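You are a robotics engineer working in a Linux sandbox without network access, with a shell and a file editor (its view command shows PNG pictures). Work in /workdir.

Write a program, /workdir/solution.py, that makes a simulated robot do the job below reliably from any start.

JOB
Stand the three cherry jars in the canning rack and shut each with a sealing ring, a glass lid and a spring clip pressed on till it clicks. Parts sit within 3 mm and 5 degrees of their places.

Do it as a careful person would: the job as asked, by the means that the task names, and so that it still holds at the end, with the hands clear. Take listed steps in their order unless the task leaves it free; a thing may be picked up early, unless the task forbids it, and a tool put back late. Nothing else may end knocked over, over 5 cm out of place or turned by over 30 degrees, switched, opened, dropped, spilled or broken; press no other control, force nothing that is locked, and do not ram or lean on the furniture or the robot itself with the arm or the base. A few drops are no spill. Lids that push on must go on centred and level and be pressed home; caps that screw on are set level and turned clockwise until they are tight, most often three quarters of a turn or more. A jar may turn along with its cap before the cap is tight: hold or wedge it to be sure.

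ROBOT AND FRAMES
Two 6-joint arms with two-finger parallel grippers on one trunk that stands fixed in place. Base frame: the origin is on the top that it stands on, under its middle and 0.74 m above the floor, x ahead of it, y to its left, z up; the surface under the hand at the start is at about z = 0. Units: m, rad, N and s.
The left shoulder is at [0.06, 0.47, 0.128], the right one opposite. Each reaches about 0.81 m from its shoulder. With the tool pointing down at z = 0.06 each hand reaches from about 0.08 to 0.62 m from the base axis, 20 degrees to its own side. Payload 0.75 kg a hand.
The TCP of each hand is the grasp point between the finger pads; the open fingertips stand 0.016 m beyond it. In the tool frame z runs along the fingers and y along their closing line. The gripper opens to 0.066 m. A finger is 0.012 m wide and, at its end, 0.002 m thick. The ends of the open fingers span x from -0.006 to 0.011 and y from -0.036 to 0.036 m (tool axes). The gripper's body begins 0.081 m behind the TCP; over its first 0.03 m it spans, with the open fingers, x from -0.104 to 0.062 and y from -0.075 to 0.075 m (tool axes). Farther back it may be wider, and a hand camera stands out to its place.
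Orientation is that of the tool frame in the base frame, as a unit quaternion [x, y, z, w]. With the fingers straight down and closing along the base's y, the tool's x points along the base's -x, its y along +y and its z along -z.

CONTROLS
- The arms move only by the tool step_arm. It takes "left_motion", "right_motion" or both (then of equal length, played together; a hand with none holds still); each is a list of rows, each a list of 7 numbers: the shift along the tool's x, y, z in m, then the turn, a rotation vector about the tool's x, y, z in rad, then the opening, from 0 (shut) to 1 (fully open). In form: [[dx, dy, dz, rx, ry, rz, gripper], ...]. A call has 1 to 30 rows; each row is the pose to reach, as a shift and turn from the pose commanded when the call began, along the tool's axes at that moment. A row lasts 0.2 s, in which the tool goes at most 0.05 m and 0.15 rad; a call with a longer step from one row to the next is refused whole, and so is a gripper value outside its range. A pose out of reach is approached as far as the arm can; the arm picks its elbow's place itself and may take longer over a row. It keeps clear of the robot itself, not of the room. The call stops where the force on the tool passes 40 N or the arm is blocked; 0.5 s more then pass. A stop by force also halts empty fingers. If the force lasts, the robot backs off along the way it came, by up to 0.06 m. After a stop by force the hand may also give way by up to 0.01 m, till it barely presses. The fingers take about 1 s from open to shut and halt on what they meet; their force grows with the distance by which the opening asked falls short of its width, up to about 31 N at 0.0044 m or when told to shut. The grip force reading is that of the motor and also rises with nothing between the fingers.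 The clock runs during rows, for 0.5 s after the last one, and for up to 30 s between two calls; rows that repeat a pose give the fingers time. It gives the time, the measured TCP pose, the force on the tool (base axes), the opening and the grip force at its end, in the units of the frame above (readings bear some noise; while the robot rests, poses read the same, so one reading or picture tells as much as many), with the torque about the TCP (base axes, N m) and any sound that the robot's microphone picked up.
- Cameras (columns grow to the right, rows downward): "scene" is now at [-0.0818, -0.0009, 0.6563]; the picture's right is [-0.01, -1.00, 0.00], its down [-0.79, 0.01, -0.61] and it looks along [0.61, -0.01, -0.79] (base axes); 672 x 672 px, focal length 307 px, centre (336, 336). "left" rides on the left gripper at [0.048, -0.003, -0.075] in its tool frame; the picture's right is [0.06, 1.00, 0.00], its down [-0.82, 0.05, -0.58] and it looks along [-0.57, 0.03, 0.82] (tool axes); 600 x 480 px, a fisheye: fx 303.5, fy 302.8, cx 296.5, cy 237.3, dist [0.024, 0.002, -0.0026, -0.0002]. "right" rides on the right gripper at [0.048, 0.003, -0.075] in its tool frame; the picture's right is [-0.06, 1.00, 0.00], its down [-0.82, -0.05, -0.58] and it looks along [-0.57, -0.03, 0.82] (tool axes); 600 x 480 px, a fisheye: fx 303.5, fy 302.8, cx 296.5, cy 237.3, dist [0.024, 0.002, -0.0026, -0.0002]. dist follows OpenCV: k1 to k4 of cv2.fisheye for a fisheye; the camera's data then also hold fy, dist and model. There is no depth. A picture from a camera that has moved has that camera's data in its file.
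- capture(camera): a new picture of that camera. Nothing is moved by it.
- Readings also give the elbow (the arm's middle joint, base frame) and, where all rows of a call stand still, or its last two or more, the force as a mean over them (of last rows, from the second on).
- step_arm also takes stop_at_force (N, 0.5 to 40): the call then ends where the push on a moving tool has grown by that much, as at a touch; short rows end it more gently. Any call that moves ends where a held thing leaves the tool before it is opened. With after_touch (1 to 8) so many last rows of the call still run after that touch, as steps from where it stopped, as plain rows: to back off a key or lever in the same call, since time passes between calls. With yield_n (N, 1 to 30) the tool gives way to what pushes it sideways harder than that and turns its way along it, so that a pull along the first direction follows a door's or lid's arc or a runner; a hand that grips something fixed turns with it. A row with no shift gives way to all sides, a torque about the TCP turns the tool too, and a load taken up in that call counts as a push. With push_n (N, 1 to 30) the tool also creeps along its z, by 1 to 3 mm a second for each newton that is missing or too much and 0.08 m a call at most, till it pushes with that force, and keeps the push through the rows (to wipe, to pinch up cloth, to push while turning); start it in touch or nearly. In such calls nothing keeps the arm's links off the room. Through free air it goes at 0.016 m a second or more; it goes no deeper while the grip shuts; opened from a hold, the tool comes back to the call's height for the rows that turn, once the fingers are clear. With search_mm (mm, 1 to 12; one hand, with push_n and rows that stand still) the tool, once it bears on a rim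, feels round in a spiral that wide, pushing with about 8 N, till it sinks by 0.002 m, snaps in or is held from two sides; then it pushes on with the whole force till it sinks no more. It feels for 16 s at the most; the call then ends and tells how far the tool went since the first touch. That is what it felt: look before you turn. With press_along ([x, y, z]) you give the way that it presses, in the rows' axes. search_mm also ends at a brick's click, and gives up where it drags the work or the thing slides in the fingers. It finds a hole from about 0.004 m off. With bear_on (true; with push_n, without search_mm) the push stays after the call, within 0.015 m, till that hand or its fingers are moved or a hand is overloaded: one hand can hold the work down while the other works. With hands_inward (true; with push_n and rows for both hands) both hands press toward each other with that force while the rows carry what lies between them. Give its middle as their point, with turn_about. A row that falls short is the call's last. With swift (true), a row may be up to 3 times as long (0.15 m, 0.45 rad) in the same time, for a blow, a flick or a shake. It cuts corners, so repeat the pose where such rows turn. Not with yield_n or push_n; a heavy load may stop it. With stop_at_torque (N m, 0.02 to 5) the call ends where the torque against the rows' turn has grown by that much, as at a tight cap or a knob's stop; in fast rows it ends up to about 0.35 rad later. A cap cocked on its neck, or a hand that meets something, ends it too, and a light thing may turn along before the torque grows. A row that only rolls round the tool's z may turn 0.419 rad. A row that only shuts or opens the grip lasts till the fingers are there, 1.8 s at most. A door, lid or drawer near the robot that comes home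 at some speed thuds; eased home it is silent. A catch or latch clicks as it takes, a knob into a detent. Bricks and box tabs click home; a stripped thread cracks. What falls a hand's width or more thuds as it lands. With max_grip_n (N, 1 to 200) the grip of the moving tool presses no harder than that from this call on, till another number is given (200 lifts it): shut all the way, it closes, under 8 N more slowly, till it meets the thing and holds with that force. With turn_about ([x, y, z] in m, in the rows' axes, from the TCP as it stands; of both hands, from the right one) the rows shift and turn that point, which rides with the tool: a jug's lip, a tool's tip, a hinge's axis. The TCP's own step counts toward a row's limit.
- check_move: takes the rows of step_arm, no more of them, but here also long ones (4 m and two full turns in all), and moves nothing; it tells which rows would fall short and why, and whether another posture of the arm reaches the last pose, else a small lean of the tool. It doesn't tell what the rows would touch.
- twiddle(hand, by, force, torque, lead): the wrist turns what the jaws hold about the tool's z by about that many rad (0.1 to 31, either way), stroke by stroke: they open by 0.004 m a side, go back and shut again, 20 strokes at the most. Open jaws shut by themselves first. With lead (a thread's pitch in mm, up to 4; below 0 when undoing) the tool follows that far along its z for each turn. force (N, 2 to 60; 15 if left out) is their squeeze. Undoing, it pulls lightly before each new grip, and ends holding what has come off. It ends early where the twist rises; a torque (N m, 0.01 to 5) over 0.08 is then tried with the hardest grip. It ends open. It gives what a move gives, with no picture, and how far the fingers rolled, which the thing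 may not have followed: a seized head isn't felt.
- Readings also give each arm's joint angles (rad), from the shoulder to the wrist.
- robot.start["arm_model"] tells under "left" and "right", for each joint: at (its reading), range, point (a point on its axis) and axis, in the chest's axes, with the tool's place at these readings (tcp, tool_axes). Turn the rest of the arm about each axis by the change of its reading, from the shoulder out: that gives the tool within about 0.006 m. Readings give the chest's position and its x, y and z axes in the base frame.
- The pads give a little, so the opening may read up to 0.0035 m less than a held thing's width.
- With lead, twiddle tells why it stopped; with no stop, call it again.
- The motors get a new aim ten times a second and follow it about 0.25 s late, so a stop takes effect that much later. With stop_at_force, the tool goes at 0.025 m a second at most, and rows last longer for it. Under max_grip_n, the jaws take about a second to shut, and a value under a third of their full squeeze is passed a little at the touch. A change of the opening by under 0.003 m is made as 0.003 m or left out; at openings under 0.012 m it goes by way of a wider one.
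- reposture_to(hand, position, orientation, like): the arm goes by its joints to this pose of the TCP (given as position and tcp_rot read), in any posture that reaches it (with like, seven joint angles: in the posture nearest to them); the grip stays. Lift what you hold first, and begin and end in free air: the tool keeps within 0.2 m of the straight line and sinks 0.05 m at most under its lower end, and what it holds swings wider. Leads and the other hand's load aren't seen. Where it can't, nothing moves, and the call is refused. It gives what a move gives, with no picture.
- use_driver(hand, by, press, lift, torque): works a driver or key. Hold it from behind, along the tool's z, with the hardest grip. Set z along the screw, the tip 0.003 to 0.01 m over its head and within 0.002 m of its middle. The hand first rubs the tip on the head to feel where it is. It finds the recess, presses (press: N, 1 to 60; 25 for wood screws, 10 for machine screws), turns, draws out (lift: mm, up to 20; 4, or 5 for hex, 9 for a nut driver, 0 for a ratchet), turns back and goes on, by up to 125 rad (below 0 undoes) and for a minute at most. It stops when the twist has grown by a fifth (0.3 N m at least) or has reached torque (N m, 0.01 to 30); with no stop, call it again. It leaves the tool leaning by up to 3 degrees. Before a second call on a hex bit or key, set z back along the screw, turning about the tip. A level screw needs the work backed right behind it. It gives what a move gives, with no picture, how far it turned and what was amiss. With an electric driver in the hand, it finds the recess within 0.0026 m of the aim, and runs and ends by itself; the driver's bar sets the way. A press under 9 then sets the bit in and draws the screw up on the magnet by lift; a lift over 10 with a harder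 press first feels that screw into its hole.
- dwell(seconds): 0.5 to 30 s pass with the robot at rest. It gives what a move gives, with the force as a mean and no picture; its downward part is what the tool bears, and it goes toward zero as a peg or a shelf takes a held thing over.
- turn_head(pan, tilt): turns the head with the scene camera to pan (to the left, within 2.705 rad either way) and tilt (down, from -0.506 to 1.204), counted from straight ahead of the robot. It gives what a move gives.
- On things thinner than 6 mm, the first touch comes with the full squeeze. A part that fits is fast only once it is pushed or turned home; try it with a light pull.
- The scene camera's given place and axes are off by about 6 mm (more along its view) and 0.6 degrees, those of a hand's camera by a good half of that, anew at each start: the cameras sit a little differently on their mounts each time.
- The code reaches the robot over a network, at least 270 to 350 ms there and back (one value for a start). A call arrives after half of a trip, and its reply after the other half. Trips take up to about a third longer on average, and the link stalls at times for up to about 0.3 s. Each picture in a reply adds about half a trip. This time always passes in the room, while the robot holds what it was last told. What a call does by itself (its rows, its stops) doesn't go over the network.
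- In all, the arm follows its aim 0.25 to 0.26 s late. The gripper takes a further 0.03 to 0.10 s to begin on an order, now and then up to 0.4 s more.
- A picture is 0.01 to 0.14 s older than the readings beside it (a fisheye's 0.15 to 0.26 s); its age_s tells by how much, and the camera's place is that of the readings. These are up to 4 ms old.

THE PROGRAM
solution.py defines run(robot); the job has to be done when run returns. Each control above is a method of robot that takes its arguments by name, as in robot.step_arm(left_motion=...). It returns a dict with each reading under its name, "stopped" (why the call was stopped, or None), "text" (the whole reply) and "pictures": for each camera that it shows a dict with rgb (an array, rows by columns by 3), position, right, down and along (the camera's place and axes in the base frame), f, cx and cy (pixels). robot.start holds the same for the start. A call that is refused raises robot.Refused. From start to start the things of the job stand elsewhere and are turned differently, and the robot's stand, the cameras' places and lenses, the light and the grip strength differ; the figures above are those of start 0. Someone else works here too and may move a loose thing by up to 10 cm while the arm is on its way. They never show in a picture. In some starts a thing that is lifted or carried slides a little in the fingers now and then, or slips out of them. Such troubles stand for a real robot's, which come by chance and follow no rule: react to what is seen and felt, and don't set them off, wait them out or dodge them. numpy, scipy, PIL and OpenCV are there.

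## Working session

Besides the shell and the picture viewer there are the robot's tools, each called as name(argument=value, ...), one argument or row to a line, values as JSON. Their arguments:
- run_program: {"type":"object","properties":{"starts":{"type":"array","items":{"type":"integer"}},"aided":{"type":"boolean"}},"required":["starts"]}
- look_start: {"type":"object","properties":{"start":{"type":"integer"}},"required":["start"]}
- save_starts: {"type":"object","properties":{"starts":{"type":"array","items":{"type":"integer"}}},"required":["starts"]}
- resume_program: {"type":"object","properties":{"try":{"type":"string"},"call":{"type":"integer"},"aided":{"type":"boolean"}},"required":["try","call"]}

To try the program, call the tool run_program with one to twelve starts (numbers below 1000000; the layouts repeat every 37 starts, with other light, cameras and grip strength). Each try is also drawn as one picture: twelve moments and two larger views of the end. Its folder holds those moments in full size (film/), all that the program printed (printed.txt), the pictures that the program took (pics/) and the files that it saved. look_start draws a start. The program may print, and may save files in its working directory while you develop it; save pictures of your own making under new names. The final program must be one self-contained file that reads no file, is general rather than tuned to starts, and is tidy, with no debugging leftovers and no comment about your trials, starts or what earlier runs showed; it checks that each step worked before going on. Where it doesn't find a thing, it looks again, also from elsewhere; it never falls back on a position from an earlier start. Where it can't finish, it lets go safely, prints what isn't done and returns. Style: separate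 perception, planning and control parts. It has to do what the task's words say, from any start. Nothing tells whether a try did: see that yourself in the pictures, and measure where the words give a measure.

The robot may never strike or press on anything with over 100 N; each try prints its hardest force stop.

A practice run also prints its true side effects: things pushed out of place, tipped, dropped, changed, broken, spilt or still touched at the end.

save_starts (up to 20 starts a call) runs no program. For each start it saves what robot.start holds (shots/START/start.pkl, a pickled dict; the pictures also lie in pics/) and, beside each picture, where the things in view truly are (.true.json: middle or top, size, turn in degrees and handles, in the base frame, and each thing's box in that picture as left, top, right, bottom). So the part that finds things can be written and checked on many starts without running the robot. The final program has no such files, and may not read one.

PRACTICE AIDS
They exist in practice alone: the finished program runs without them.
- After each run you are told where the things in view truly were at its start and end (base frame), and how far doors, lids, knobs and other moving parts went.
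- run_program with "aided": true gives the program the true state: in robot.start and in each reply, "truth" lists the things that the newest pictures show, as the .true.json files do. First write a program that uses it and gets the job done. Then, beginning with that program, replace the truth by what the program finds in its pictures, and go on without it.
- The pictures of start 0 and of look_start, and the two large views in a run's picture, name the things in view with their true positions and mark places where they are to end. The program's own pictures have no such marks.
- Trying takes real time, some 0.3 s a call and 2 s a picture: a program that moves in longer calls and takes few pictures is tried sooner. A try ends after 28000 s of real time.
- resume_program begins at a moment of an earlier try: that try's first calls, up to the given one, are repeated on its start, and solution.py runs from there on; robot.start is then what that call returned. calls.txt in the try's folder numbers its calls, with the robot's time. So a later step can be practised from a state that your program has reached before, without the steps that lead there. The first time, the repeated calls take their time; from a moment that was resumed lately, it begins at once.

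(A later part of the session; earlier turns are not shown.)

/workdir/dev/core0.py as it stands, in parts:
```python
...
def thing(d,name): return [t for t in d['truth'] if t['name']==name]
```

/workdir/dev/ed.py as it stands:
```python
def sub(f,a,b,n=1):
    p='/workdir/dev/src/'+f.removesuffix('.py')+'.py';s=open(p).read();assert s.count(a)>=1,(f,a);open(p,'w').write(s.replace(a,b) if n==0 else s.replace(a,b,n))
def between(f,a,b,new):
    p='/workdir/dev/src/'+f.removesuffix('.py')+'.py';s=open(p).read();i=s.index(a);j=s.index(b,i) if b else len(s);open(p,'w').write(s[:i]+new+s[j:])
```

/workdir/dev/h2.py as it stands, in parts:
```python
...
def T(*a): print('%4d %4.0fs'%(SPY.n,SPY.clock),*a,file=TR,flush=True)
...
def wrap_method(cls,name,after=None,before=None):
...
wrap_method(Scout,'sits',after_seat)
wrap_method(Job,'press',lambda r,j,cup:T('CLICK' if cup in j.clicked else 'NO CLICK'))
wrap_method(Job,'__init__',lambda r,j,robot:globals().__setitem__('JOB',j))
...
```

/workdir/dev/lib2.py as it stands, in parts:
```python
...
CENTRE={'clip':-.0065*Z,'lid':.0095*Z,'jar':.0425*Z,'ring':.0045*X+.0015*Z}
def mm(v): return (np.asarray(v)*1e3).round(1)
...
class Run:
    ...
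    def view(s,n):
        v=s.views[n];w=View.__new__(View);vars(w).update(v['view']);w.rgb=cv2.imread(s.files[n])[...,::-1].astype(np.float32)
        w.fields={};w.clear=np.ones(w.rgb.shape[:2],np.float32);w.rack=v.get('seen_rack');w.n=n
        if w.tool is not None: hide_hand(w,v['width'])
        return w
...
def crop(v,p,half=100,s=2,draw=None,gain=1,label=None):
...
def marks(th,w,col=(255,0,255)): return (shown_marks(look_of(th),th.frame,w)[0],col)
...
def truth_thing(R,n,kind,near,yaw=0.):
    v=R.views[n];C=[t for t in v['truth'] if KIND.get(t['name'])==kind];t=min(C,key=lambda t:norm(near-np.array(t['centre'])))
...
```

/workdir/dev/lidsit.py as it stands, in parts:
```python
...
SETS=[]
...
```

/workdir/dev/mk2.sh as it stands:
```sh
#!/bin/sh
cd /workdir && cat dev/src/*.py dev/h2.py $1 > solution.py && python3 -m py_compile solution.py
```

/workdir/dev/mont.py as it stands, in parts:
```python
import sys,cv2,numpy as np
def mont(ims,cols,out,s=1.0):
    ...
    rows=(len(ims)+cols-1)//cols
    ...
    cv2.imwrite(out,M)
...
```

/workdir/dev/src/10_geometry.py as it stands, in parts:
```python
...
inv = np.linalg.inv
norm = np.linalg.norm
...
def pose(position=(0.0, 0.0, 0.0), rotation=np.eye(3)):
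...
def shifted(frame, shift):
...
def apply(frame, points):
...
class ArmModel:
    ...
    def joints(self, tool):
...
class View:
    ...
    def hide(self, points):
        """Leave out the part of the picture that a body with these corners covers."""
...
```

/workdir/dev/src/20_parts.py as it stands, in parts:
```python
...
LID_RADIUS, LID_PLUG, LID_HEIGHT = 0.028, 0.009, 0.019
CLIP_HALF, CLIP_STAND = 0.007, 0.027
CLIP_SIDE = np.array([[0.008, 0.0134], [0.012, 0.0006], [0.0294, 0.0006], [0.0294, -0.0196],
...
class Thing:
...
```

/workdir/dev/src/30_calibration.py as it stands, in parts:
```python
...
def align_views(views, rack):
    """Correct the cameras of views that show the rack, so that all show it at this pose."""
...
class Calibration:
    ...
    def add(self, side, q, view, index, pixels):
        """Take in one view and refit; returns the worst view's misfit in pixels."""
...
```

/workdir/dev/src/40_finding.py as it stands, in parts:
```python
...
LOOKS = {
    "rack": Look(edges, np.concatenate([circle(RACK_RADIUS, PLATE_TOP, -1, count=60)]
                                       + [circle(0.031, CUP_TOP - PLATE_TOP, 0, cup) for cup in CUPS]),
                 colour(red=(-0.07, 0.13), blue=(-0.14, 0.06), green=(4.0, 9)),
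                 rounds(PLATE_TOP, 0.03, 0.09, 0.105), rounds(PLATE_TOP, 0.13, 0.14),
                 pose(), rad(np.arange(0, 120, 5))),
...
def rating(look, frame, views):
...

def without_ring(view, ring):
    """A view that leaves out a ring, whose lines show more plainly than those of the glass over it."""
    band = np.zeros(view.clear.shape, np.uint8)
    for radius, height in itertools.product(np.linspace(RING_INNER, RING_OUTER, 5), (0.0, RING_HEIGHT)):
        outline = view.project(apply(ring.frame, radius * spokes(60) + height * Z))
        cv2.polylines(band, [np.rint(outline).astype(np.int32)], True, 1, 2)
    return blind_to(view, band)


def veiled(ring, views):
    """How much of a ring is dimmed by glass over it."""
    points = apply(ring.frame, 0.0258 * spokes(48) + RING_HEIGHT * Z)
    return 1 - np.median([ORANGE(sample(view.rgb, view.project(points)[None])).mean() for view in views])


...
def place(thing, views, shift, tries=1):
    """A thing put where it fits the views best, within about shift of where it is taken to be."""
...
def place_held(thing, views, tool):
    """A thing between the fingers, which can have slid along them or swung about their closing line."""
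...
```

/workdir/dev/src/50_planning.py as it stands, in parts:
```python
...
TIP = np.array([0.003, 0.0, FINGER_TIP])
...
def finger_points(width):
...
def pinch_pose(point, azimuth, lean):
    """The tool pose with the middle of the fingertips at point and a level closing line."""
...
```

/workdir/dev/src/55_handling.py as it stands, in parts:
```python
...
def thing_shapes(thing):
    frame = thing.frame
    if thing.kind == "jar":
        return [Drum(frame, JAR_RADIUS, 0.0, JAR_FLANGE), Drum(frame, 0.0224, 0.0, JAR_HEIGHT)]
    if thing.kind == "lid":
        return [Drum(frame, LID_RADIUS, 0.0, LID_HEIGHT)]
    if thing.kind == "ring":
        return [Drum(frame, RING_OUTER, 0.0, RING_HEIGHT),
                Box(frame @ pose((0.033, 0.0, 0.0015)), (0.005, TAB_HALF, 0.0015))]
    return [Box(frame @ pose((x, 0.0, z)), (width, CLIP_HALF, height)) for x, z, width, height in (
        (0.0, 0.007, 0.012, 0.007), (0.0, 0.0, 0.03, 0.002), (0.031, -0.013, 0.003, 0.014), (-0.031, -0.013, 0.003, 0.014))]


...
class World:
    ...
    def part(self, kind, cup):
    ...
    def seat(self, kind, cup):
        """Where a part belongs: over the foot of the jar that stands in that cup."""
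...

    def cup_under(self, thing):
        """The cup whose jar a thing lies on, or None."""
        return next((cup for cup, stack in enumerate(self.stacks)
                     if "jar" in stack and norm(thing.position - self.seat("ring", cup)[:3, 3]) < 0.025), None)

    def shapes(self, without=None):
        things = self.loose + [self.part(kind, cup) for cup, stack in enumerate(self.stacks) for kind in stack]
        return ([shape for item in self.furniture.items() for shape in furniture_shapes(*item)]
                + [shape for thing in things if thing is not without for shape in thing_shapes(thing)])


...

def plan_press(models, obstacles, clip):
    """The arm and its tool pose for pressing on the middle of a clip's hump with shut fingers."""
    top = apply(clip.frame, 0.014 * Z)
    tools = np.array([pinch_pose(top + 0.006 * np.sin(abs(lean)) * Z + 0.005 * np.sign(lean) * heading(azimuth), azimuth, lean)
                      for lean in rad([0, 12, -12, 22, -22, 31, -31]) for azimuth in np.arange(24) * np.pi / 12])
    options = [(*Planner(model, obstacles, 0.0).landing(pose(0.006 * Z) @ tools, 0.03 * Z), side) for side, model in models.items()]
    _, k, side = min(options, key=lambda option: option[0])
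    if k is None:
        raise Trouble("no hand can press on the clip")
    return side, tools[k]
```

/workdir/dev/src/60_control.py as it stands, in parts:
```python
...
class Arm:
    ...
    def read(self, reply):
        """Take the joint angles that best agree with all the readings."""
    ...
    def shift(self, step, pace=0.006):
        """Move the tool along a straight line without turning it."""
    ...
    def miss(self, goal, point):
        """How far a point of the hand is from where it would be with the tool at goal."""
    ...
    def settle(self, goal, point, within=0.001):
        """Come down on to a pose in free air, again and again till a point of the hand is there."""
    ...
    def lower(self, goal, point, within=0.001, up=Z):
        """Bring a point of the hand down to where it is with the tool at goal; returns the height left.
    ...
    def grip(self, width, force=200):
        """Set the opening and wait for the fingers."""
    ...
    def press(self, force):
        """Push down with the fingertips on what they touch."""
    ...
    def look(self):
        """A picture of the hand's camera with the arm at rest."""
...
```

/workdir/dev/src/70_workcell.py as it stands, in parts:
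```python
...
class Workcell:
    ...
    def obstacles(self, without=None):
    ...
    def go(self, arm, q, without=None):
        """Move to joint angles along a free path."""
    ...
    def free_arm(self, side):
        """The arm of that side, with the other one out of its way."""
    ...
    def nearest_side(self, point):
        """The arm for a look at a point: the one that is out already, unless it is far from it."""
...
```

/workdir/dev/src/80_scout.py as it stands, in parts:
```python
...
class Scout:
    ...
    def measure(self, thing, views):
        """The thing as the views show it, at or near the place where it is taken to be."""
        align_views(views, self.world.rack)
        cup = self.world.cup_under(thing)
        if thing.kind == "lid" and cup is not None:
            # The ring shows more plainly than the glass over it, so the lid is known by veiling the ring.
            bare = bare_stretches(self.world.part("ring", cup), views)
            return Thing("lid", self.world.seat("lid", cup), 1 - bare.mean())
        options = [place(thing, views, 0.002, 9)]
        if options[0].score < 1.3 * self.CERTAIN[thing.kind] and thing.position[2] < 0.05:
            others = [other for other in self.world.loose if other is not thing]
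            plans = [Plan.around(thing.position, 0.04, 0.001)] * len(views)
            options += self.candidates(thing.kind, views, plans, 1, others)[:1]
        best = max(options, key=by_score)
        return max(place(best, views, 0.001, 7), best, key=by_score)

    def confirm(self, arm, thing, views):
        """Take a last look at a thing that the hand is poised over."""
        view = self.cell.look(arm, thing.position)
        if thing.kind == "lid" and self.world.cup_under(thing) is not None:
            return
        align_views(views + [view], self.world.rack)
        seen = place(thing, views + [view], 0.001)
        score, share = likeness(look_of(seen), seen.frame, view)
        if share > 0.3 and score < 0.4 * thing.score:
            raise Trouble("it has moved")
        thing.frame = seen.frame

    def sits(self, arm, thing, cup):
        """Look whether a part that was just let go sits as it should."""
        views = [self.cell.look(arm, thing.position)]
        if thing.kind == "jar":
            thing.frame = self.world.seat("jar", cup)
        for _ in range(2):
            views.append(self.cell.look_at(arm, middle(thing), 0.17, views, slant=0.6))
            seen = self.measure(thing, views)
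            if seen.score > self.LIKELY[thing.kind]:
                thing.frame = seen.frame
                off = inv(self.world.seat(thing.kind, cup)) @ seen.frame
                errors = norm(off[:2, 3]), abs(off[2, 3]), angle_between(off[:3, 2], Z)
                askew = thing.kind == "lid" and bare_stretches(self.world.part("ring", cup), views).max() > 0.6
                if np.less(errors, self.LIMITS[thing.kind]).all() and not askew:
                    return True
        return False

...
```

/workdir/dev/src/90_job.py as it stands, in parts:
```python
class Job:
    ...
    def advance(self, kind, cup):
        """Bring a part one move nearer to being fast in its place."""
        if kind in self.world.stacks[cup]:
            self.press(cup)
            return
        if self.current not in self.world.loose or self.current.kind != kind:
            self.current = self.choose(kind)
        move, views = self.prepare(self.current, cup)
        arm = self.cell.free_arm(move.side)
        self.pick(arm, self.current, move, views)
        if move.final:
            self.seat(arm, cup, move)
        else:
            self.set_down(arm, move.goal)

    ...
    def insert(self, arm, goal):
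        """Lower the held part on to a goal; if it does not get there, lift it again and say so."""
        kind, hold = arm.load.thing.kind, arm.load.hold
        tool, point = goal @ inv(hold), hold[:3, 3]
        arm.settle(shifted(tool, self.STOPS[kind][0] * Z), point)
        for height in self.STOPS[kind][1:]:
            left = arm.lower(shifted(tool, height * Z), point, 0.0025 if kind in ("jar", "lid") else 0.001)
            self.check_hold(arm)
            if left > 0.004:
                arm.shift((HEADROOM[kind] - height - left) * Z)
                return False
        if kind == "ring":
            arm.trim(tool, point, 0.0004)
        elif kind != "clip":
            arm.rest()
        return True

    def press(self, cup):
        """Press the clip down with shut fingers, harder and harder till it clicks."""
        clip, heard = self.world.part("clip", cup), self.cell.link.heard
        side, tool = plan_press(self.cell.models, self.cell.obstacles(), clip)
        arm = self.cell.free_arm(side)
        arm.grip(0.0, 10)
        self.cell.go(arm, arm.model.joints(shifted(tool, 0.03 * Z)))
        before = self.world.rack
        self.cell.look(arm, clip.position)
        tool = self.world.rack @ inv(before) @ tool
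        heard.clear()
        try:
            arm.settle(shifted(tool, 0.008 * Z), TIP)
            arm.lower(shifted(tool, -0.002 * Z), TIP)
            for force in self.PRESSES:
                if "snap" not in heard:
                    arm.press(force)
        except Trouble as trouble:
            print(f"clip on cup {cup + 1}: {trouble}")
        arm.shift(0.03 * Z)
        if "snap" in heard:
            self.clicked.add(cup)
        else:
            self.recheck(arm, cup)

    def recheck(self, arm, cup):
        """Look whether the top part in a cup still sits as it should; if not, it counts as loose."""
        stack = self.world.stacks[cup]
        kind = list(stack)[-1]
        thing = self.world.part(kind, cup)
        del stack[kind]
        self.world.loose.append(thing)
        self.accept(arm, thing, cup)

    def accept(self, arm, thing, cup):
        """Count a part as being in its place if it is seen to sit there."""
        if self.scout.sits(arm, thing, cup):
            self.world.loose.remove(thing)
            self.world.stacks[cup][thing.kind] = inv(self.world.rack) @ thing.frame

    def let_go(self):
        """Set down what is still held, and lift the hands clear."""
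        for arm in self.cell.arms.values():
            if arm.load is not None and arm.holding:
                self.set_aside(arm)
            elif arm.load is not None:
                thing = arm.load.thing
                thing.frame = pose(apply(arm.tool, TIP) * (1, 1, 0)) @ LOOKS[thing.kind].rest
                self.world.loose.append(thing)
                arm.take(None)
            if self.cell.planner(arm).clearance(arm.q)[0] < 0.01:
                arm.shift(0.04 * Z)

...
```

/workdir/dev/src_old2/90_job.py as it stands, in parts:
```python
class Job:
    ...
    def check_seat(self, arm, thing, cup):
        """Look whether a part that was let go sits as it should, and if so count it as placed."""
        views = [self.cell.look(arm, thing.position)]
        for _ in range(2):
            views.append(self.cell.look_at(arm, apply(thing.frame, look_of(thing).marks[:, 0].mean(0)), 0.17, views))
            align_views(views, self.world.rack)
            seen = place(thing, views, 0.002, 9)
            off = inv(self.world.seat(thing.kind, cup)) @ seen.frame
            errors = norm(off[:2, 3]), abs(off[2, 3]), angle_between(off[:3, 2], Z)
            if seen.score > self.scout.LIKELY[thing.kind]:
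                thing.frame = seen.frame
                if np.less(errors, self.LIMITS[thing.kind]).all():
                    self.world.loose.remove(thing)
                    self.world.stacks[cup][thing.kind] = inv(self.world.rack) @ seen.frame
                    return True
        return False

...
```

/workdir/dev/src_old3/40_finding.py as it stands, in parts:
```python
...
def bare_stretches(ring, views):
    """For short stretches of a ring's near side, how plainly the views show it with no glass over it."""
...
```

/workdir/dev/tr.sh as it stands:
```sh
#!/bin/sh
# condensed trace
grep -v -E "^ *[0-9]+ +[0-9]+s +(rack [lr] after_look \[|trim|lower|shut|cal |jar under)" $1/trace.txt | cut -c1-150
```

```bash
cd /workdir && cat > /tmp/a.py <<'E'
exec(open('/workdir/dev/lidsit.py').read().split("if __name__")[0])
ims=[]
for name,S in SETS:
    v=S[-1][1]
    F=[f for k,f in v['loose'] if k=='lid' and f[2,3]>.07][0]
    t=min((t for t in v['truth'] if t['name']=='glass lid'),key=lambda t:norm(F[:3,3]-t['centre']))
    if t['tilt']>0 or len(S)>2: print(name,[s[0] for s in S],t['tilt'],t['foot_top_z'],t['centre'])
E
python3 /tmp/a.py
```

```text
031_start0 [355, 358, 361] 0 [0.086, 0.105] [0.341, 0.093, 0.096]
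032_start38 [387, 390, 393] 0 [0.086, 0.105] [0.39, 0.076, 0.096]
032_start40 [364, 367] 13 [0.084, 0.119] [0.293, -0.044, 0.102]
032_start43 [365, 368, 371] 0 [0.086, 0.105] [0.321, -0.038, 0.096]
032_start43 [398, 401, 404] 0 [0.086, 0.105] [0.322, -0.037, 0.096]
032_start43 [429, 432, 435] 0 [0.086, 0.105] [0.322, -0.037, 0.096]
032_start43 [461, 464, 467] 0 [0.086, 0.105] [0.322, -0.037, 0.096]
032_start50 [360, 363, 366] 0 [0.086, 0.105] [0.358, -0.05, 0.096]
034_start39 [401, 404, 407] 0 [0.086, 0.105] [0.306, 0.045, 0.096]
034_start39 [438, 441] 9 [0.088, 0.117] [0.307, 0.042, 0.102]
034_start46 [362, 365, 368] 0 [0.086, 0.105] [0.289, -0.027, 0.096]
034_start46 [428, 431, 434] 0 [0.086, 0.105] [0.286, -0.134, 0.096]
034_start46 [465, 468, 471] 0 [0.086, 0.105] [0.285, -0.134, 0.096]
034_start46 [500, 503, 506] 0 [0.086, 0.105] [0.286, -0.134, 0.096]
```

```bash
cd /workdir && cat > /tmp/a.py <<'E'
exec(open('/workdir/dev/lib2.py').read())
ims=[]
for run,ns in (('032_start40',[364,367]),('034_start39',[438,441]),('034_start39',[404,407]),('034_start46',[465,468])):
    R=Run(run)
    for n in ns:
        v=R.views[n];w=R.view(n)
        F=[f for k,f in v['loose'] if k=='lid' and f[2,3]>.07][0]
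        t=min((t for t in v['truth'] if t['name']=='glass lid'),key=lambda t:norm(F[:3,3]-t['centre']))
        ims.append(crop(w,apply(F,.01*Z),75,2,label='%s %d t%d'%(run[4:],n,t['tilt'])))
mont(ims,4,'v/a.png')
E
python3 /tmp/a.py; sh dev/tr.sh runs/034_start39 | awk '$1>385 && $1<520'
```

```text
 392  867s    held 0.41 shift [-0.3  0.1 -2.6] rot [-0.9 -2.  -0.1] at [305.  42. 120.] tilt 2 err [-0.6 -0.4  0.9] T(tilt 4 z [107. 131.])
 407  902s NOT SEATED lid 0.42 off [0. 0. 0.] at [305.  42.  95.] tilt 0 err [ 1.5 -0.6 -1.2] T(tilt 0 z [ 86. 105.])
 407  902s ===== lid cup 1
 415  924s inspect lid l 2 0.95 at [305.  42.  95.] tilt 0 err [ 1.6 -0.7 -0.7] T(tilt 0 z [ 86. 105.])
 415  924s move left g0 final cost 0.00 lean 0/0
 424  946s picked w 55.4 hold [-0.8  0.  -0.5]
 424  946s    carry len 5 z [106 106 106 106 106 106 111]
 430  956s    held 0.43 shift [3.1 0.3 3. ] rot [-0.7 -0.3  0.7] at [309.  43. 120.] tilt 1 err [ 0.8  3.4 -5.3] T(tilt 1 z [115. 135.])
 441  977s SEATED lid 0.35 off [0. 0. 0.] at [306.  42.  95.] tilt 0 err [ 0.3  2.5 -6.6] T(tilt 9 z [ 88. 117.])
 441  977s ===== clip cup 2
 447  994s inspect clip l 2 0.56 at [480. 347.   7.] tilt 0 err [-2.1  2.   0.3] T(tilt 90 z [ 0. 14.])
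 447  994s move left g64 stage [243.9 304.6] cost 2.43 lean 0/0
 455 1015s picked w 3.0 hold [-0.5  0.  -0.2]
 455 1015s    carry len 395 z [23 36 60 67 48 28 36]
 459 1026s    held 0.35 shift [ 0.6 -0.1 -1.3] rot [ 0.3  0.8 -1.9] at [242. 303.  45.] tilt 1 err [-3.3  0.6  1.2] T(tilt 91 z [36. 51.])
 463 1036s ===== clip cup 2
 469 1047s inspect clip l 2 0.58 at [241. 300.   8.] tilt 0 err [-2.3  0.7  0.5] T(tilt 90 z [ 0. 14.])
 469 1047s move left g7 stage [240. 300.] cost 1.24 lean 45/45
 480 1076s picked w 20.8 hold [0.3 0.  0.3]
 480 1076s    carry len 55 z [25 27 23 18 21 28 37]
 483 1084s    held 0.52 shift [-0.5  0.2  1.2] rot [ 0.1  1.4 -0.6] at [238. 301.  56.] tilt 2 err [-3.4  1.3 -0.8] T(tilt 1 z [36. 78.])
 487 1093s ===== clip cup 2
 493 1100s inspect clip l 2 0.43 at [241. 302.  21.] tilt 1 err [-2.4  1.5  0.4] T(tilt 0 z [ 0. 41.])
 493 1100s move left g0 final cost 0.06 lean 1/0
 502 1120s picked w 13.2 hold [ 0.4  0.  -0. ]
 502 1120s    carry len 322 z [ 24  50  75  97 118 133 114]
 508 1135s    held 0.41 shift [-0.2  0.2 -0.7] rot [-0.3 -0.8  0.1] at [401.  92. 135.] tilt 1 err [-0.3  0.6 -0.2] T(tilt 1 z [113. 156.])
```

View /workdir/v/a.png

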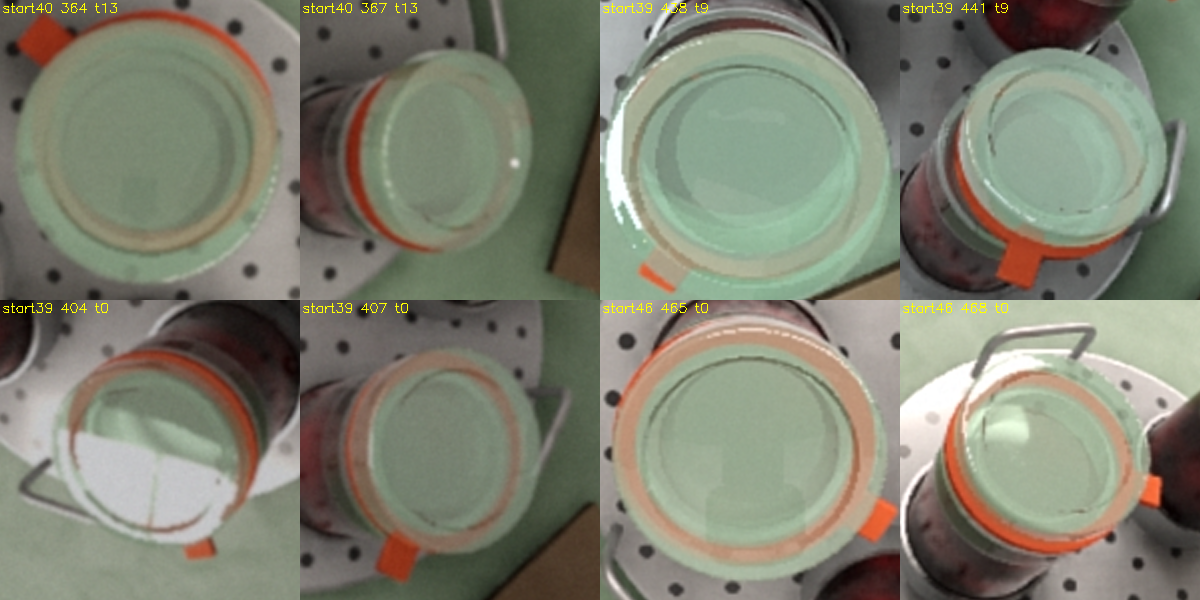

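```bash
cd /workdir && cat > dev/heldlid.py <<'E'
exec(open('/workdir/dev/lib2.py').read())
import dataclasses
HS=[]
for d in sorted(glob.glob('/workdir/runs/03[4-9]_start*')+glob.glob('/workdir/runs/04*_start*')):
    R=Run(d);ns=list(R.views)
    for a,b in zip(ns,ns[1:]):
        va,vb=R.views[a],R.views[b]
        if 'aim' in va['tag'] and 'aim' in vb['tag'] and va['side']!=vb['side'] and vb['side'] in vb['loads'] and vb['loads'][vb['side']][0]=='lid':
            _,F,tool=vb['loads'][vb['side']];V=[R.view(a),R.view(b)]
            fingers=np.r_[finger_points(vb['width']),[(-0.06,y,-0.06) for y in(-.08,.08)]];s=np.sign((V[0].eye-F[:3,3])@tool[:3,1])
            V[0].hide(apply(tool,fingers[fingers[:,1]*s>=0]))
            rack=next((w.rack for w in V[::-1] if w.rack is not None),vb['rack']);align_views(V,rack)
            try: tt,t=truth_thing(R,a,'lid',F[:3,3])
            except ValueError: continue
            HS.append((d.split('/')[-1],a,V,F,tool,tt,t))
if __name__=='__main__':
    ims=[]
    for name,a,V,F,tool,tt,t in HS:
        r=place_held(Thing('lid',F),V,tool);e=mm(apply(r.frame,CENTRE['lid'])-apply(tt.frame,CENTRE['lid']));e0=mm(apply(F,CENTRE['lid'])-apply(tt.frame,CENTRE['lid']))
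        print(name,a,'%.2f %.2f'%(r.score,rating(LOOKS['lid'],F,V)),'fit',e,'prior',e0,t['tilt'])
        if norm(e)>2.5: ims+=[crop(w,apply(F,.01*Z),100 if k else 67,2 if k else 3,draw=D) for D in ([],[marks(r,w) for w in V[:0]]) for k,w in enumerate(V)][:2]+[crop(w,apply(F,.01*Z),100 if k else 67,2 if k else 3,draw=[marks(r,w)]) for k,w in enumerate(V)]
    mont(ims[:12],4,'v/a.png',.8)
E
python3 dev/heldlid.py
```

```text
034_start38 325 0.44 0.35 fit [ 2.  -0.   0.7] prior [2.1 0.4 0. ] 1
034_start38 356 0.37 0.25 fit [ 1.7 -0.7  0.1] prior [ 1.1 -1.6 -1.8] 5
034_start38 390 0.51 0.26 fit [0.1 0.8 0.7] prior [ 0.1  0.7 -1.6] 1
034_start39 313 0.41 0.36 fit [-0.   0.8  0.5] prior [0.1 0.4 1. ] 0
034_start39 352 0.39 0.29 fit [0.7 1.  0.8] prior [ 0.8  1.3 -0. ] 4
034_start39 390 0.41 0.30 fit [-0.4  0.3  0.9] prior [-0.2  0.5 -1.8] 4
034_start39 428 0.44 0.35 fit [ 2.2  1.5 -5.3] prior [ 0.2 -1.  -2.3] 1
034_start44 315 0.40 0.25 fit [0.3 0.1 0.8] prior [0.1 0.8 2.8] 1
034_start44 350 0.39 0.31 fit [-0.1 -2.6 -1.6] prior [-0.1 -1.3 -2.5] 5
034_start44 445 0.50 0.42 fit [ 1.  -0.1  0.5] prior [ 0.7 -0.2 -0.5] 1
034_start46 321 0.51 0.39 fit [ 0.2 -0.2  0.2] prior [-0.1 -0.1 -0.7] 1
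034_start46 352 0.49 0.42 fit [-1.  -1.2 -0.4] prior [-1.2 -0.6 -0.4] 1
034_start46 387 0.48 0.26 fit [-2.2  0.  -0.4] prior [ 1.5 -0.1 -2.8] 0
034_start46 418 0.53 0.40 fit [-0.8 -0.7  0.3] prior [-0.9 -0.8 -0.9] 0
034_start46 453 0.55 0.47 fit [-0.3 -0.7 -0.5] prior [-0.3 -0.8 -0.9] 1
034_start46 489 0.55 0.40 fit [-1.3 -0.8  0.3] prior [-1.6 -0.9 -0.7] 0
034_start46 524 0.52 0.39 fit [-0.2 -1.3 -0.3] prior [-0.7 -1.4 -1. ] 0
```

View /workdir/v/a.png

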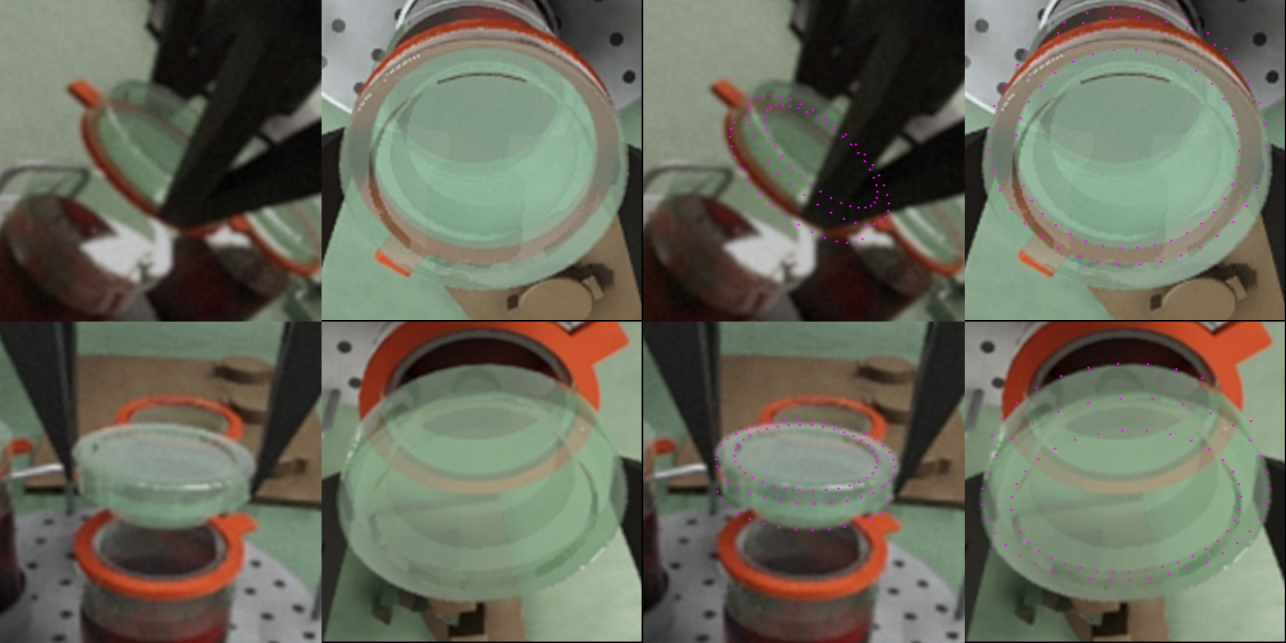

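```bash
cd /workdir && grep -h -E "press 14" runs/03[124]_start*/trace.txt | sed 's/.*tip//' | tr -d '[]' | awk '{printf "%s ", $3}'; echo; grep -B3 -A8 -E "press 14" runs/034_start39/trace.txt | cut -c1-140 | tail -42
```

```text
121.5 120.8 119.7 120.1 120.3 119.2 119.8 122.6 121.4 121.9 120.3 120.6 120. 121.7 121.4 122.4 120.3 120.5 122. 120.5 121.5 120.8 119.7 121.8 119.9 118.3 119.7 121.1 123.2 121.3 121.5 121.4 120.4 120.4 121.2 120.8 121.2 121.7 120.9 120.7 119.8 120.2 119.9 
 525 1172s    trim [-0.  -0.2 -1.5]
 527 1176s    lower [ 0.1 -0.7  1.9]
 528 1178s !! step_arm snap None
 528 1178s    press 14 tip [402.   87.9 121.2] [7.5, -8.0, 16.8]
 529 1180s CLICK
 529 1180s ===== clip cup 1
 535 1196s inspect clip l 2 0.57 at [432. 465.  16.] tilt 1 err [-1.7  1.4  0.9] T(tilt 90 z [ 8. 22.])
 535 1196s move left g47 stage [243.9 304.6] cost 2.75 lean 1/0
 542 1221s    trim [ 0.8  0.5 -1.6]
 543 1223s    lower [ 1.6  1.  -2. ]
 544 1225s    shut w 3.0
 545 1227s picked w 3.0 hold [-1.1  0.  -2. ]
--
 629 1429s    rack l after_look [338.3  94.   -0.3] yaw 27.5
 630 1432s    trim [ 0.1  1.  -2.7]
 632 1436s    lower [ 0.6 -0.1  2.3]
 633 1438s    press 14 tip [306.3  42.7 120.8] [2.3, -5.2, 18.2]
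 634 1439s    press 20 tip [305.8  43.3 120.8] [-2.0, 2.3, 19.1]
 635 1441s !! step_arm snap None
 635 1441s    press 25 tip [305.7  43.4 119.8] [5.2, -8.9, 30.4]
 636 1443s CLICK
 636 1443s ===== clip cup 0
 645 1464s inspect clip l None 0.26 at [408. 393.  17.] tilt 29 err [94.4 82.2  9.6] T(tilt 90 z [ 0. 14.])
 645 1464s SEARCH clip [414.2 392.9  16.9]
 660 1491s inspect clip l 2 0.58 at [311. 313.   8.] tilt 0 err [-2.5  1.9  1. ] T(tilt 90 z [ 0. 14.])
--
 723 1626s    rack l after_look [337.9  94.8   0. ] yaw 27.6
 724 1629s    trim [ 0.1  0.3 -1.4]
 726 1633s    lower [ 1.  -0.4  2.3]
 727 1635s    press 14 tip [309.7 149.2 121.2] [1.5, -2.6, 16.5]
 728 1637s    press 20 tip [309.4 149.6 120.8] [2.3, -2.5, 24.2]
 729 1638s    press 25 tip [309.1 149.8 120.6] [2.9, -3.8, 26.4]
 730 1640s !! step_arm snap None
 730 1640s    press 29 tip [309.1 149.9 119.9] [5.8, -6.8, 33.9]
 731 1642s CLICK
 734 1650s calls 734 pics 152 real 2256 cpu 182
```

```bash
cd /workdir && cp -r dev/src dev/src_old4 && cat > /tmp/e.py <<'E'
exec(open('/workdir/dev/ed.py').read())
import inspect
print(open('/workdir/dev/ed.py').read())
between('40_finding','def without_ring(','def veiled(','')
sub('80_scout','''            bare = bare_stretches(self.world.part("ring", cup), views)
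            return Thing("lid", self.world.seat("lid", cup), 1 - bare.mean())
''','''            return Thing("lid", self.world.seat("lid", cup) @ pose(0.003 * Z), veiled(self.world.part("ring", cup), views))
''')
E
python3 /tmp/e.py; grep -n "def veiled" -B6 -A6 dev/src/40_finding.py
```

```text
def sub(f,a,b,n=1):
    p='/workdir/dev/src/'+f.removesuffix('.py')+'.py';s=open(p).read();assert s.count(a)>=1,(f,a);open(p,'w').write(s.replace(a,b) if n==0 else s.replace(a,b,n))
def between(f,a,b,new):
    p='/workdir/dev/src/'+f.removesuffix('.py')+'.py';s=open(p).read();i=s.index(a);j=s.index(b,i) if b else len(s);open(p,'w').write(s[:i]+new+s[j:])

269-    """A view in which the lines at and beside the marked pixels don't count."""
270-    view = copy.copy(view)
271-    view.clear, view.fields = view.clear * (1 - cv2.dilate(pixels.astype(np.uint8), np.ones((5, 5), np.uint8))), {}
272-    return view
273-
274-
275:def veiled(ring, views):
276-    """How much of a ring is dimmed by glass over it."""
277-    points = apply(ring.frame, 0.0258 * spokes(48) + RING_HEIGHT * Z)
278-    return 1 - np.median([ORANGE(sample(view.rgb, view.project(points)[None])).mean() for view in views])
279-
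280-
281-def best_views(views, point, count):
```

```bash
cd /workdir && cat > /tmp/e.py <<'E'
exec(open('/workdir/dev/ed.py').read())
between('80_scout','        cup = self.world.cup_under(thing)\n        if thing.kind == "lid"','        options = [place(','''        ring = self.world.ring_under(thing)
        if ring is not None:
            # The ring shows more plainly than the glass over it, so the lid is known by veiling the ring.
            return Thing("lid", thing.frame, veiled(ring, views))
''')
sub('80_scout','''        if thing.kind == "lid" and self.world.cup_under(thing) is not None:
            return
''','''        if self.world.ring_under(thing) is not None:
            return
''')
sub('80_scout','''        if thing.kind == "jar":
            thing.frame = self.world.seat("jar", cup)
''','''        if thing.kind in ("jar", "lid"):
            thing.frame = self.world.seat(thing.kind, cup)
''')
between('80_scout','                askew = thing.kind','                    return True','''                if np.less(errors, self.LIMITS[thing.kind]).all():
''')
between('55_handling','    def cup_under(','    def shapes(','''    def ring_under(self, thing):
        """The seated ring that a lid lies on, or None."""
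        rings = [self.part("ring", cup) for cup, stack in enumerate(self.stacks) if "ring" in stack]
        return next((ring for ring in rings if thing.kind == "lid" and norm(thing.position - ring.position) < 0.015), None)

''')
between('55_handling','def plan_press(','    tools = np.array([pinch_pose(top','''def plan_press(models, obstacles, part):
    """The arm and its tool pose for pressing on the middle of a lid or a clip with shut fingers."""
    top = apply(part.frame, (LID_HEIGHT if part.kind == "lid" else CLIP_HUMP) * Z)
''')
sub('55_handling','"no hand can press on the clip"','f"no hand can press on the {part.kind}"')
sub('20_parts','CLIP_HALF, CLIP_STAND = 0.007, 0.027','CLIP_HALF, CLIP_HUMP, CLIP_STAND = 0.007, 0.014, 0.027')
between('90_job','    def press(self, cup):','    def recheck(','''    def press(self, part, forces):
        """Press on a part with shut fingers, harder and harder till it clicks; returns how much too high it stays."""
        side, tool = plan_press(self.cell.models, self.cell.obstacles(), part)
        arm, before = self.cell.free_arm(side), self.world.rack
        arm.grip(0.0, 10)
        self.cell.go(arm, arm.model.joints(shifted(tool, 0.03 * Z)))
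        self.cell.look(arm, part.position)
        tool = self.world.rack @ inv(before) @ tool
        try:
            arm.settle(shifted(tool, 0.009 * Z), TIP)
            arm.lower(shifted(tool, -0.003 * Z), TIP)
            for force in forces:
                if "snap" not in self.cell.link.heard:
                    arm.press(force)
            return arm.miss(tool, TIP)[2]
        finally:
            arm.shift(0.03 * Z)

    def fasten(self, cup):
        """Press a clip on; if it does not click, look how it sits."""
        self.cell.link.heard.clear()
        try:
            self.press(self.world.part("clip", cup), self.PRESSES)
        except Trouble as trouble:
            print(f"clip on cup {cup + 1}: {trouble}")
        if "snap" in self.cell.link.heard:
            self.clicked.add(cup)
        else:
            self.recheck(self.cell.free_arm(self.cell.nearest_side(self.world.seat("clip", cup)[:3, 3])), cup)

''')
sub('90_job','            self.press(cup)\n','            self.fasten(cup)\n')
between('90_job','    def accept(','    def let_go(','''    def accept(self, arm, thing, cup):
        """Count a part as being in its place if it is seen to sit there; a lid must also be felt to lie flat."""
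        if not self.scout.sits(arm, thing, cup):
            return
        self.cell.link.heard.clear()
        if thing.kind == "lid" and self.press(thing, (8,)) > 0.003:
            thing.frame = shifted(thing.frame, 0.003 * Z)
            return
        self.world.loose.remove(thing)
        self.world.stacks[cup][thing.kind] = inv(self.world.rack) @ thing.frame

''')
p='/workdir/dev/h2.py';s=open(p).read()
s=s.replace("wrap_method(Job,'press',lambda r,j,cup:T('CLICK' if cup in j.clicked else 'NO CLICK'))","wrap_method(Job,'fasten',lambda r,j,cup:T('CLICK' if cup in j.clicked else 'NO CLICK'))\nwrap_method(Job,'press',lambda r,j,p,f:T('PRESSED',p.kind,mm(r)))")
open(p,'w').write(s)
E
python3 /tmp/e.py; grep -n "cup_under" dev/src/*; sh dev/mk2.sh
```

```text
(no output)
```

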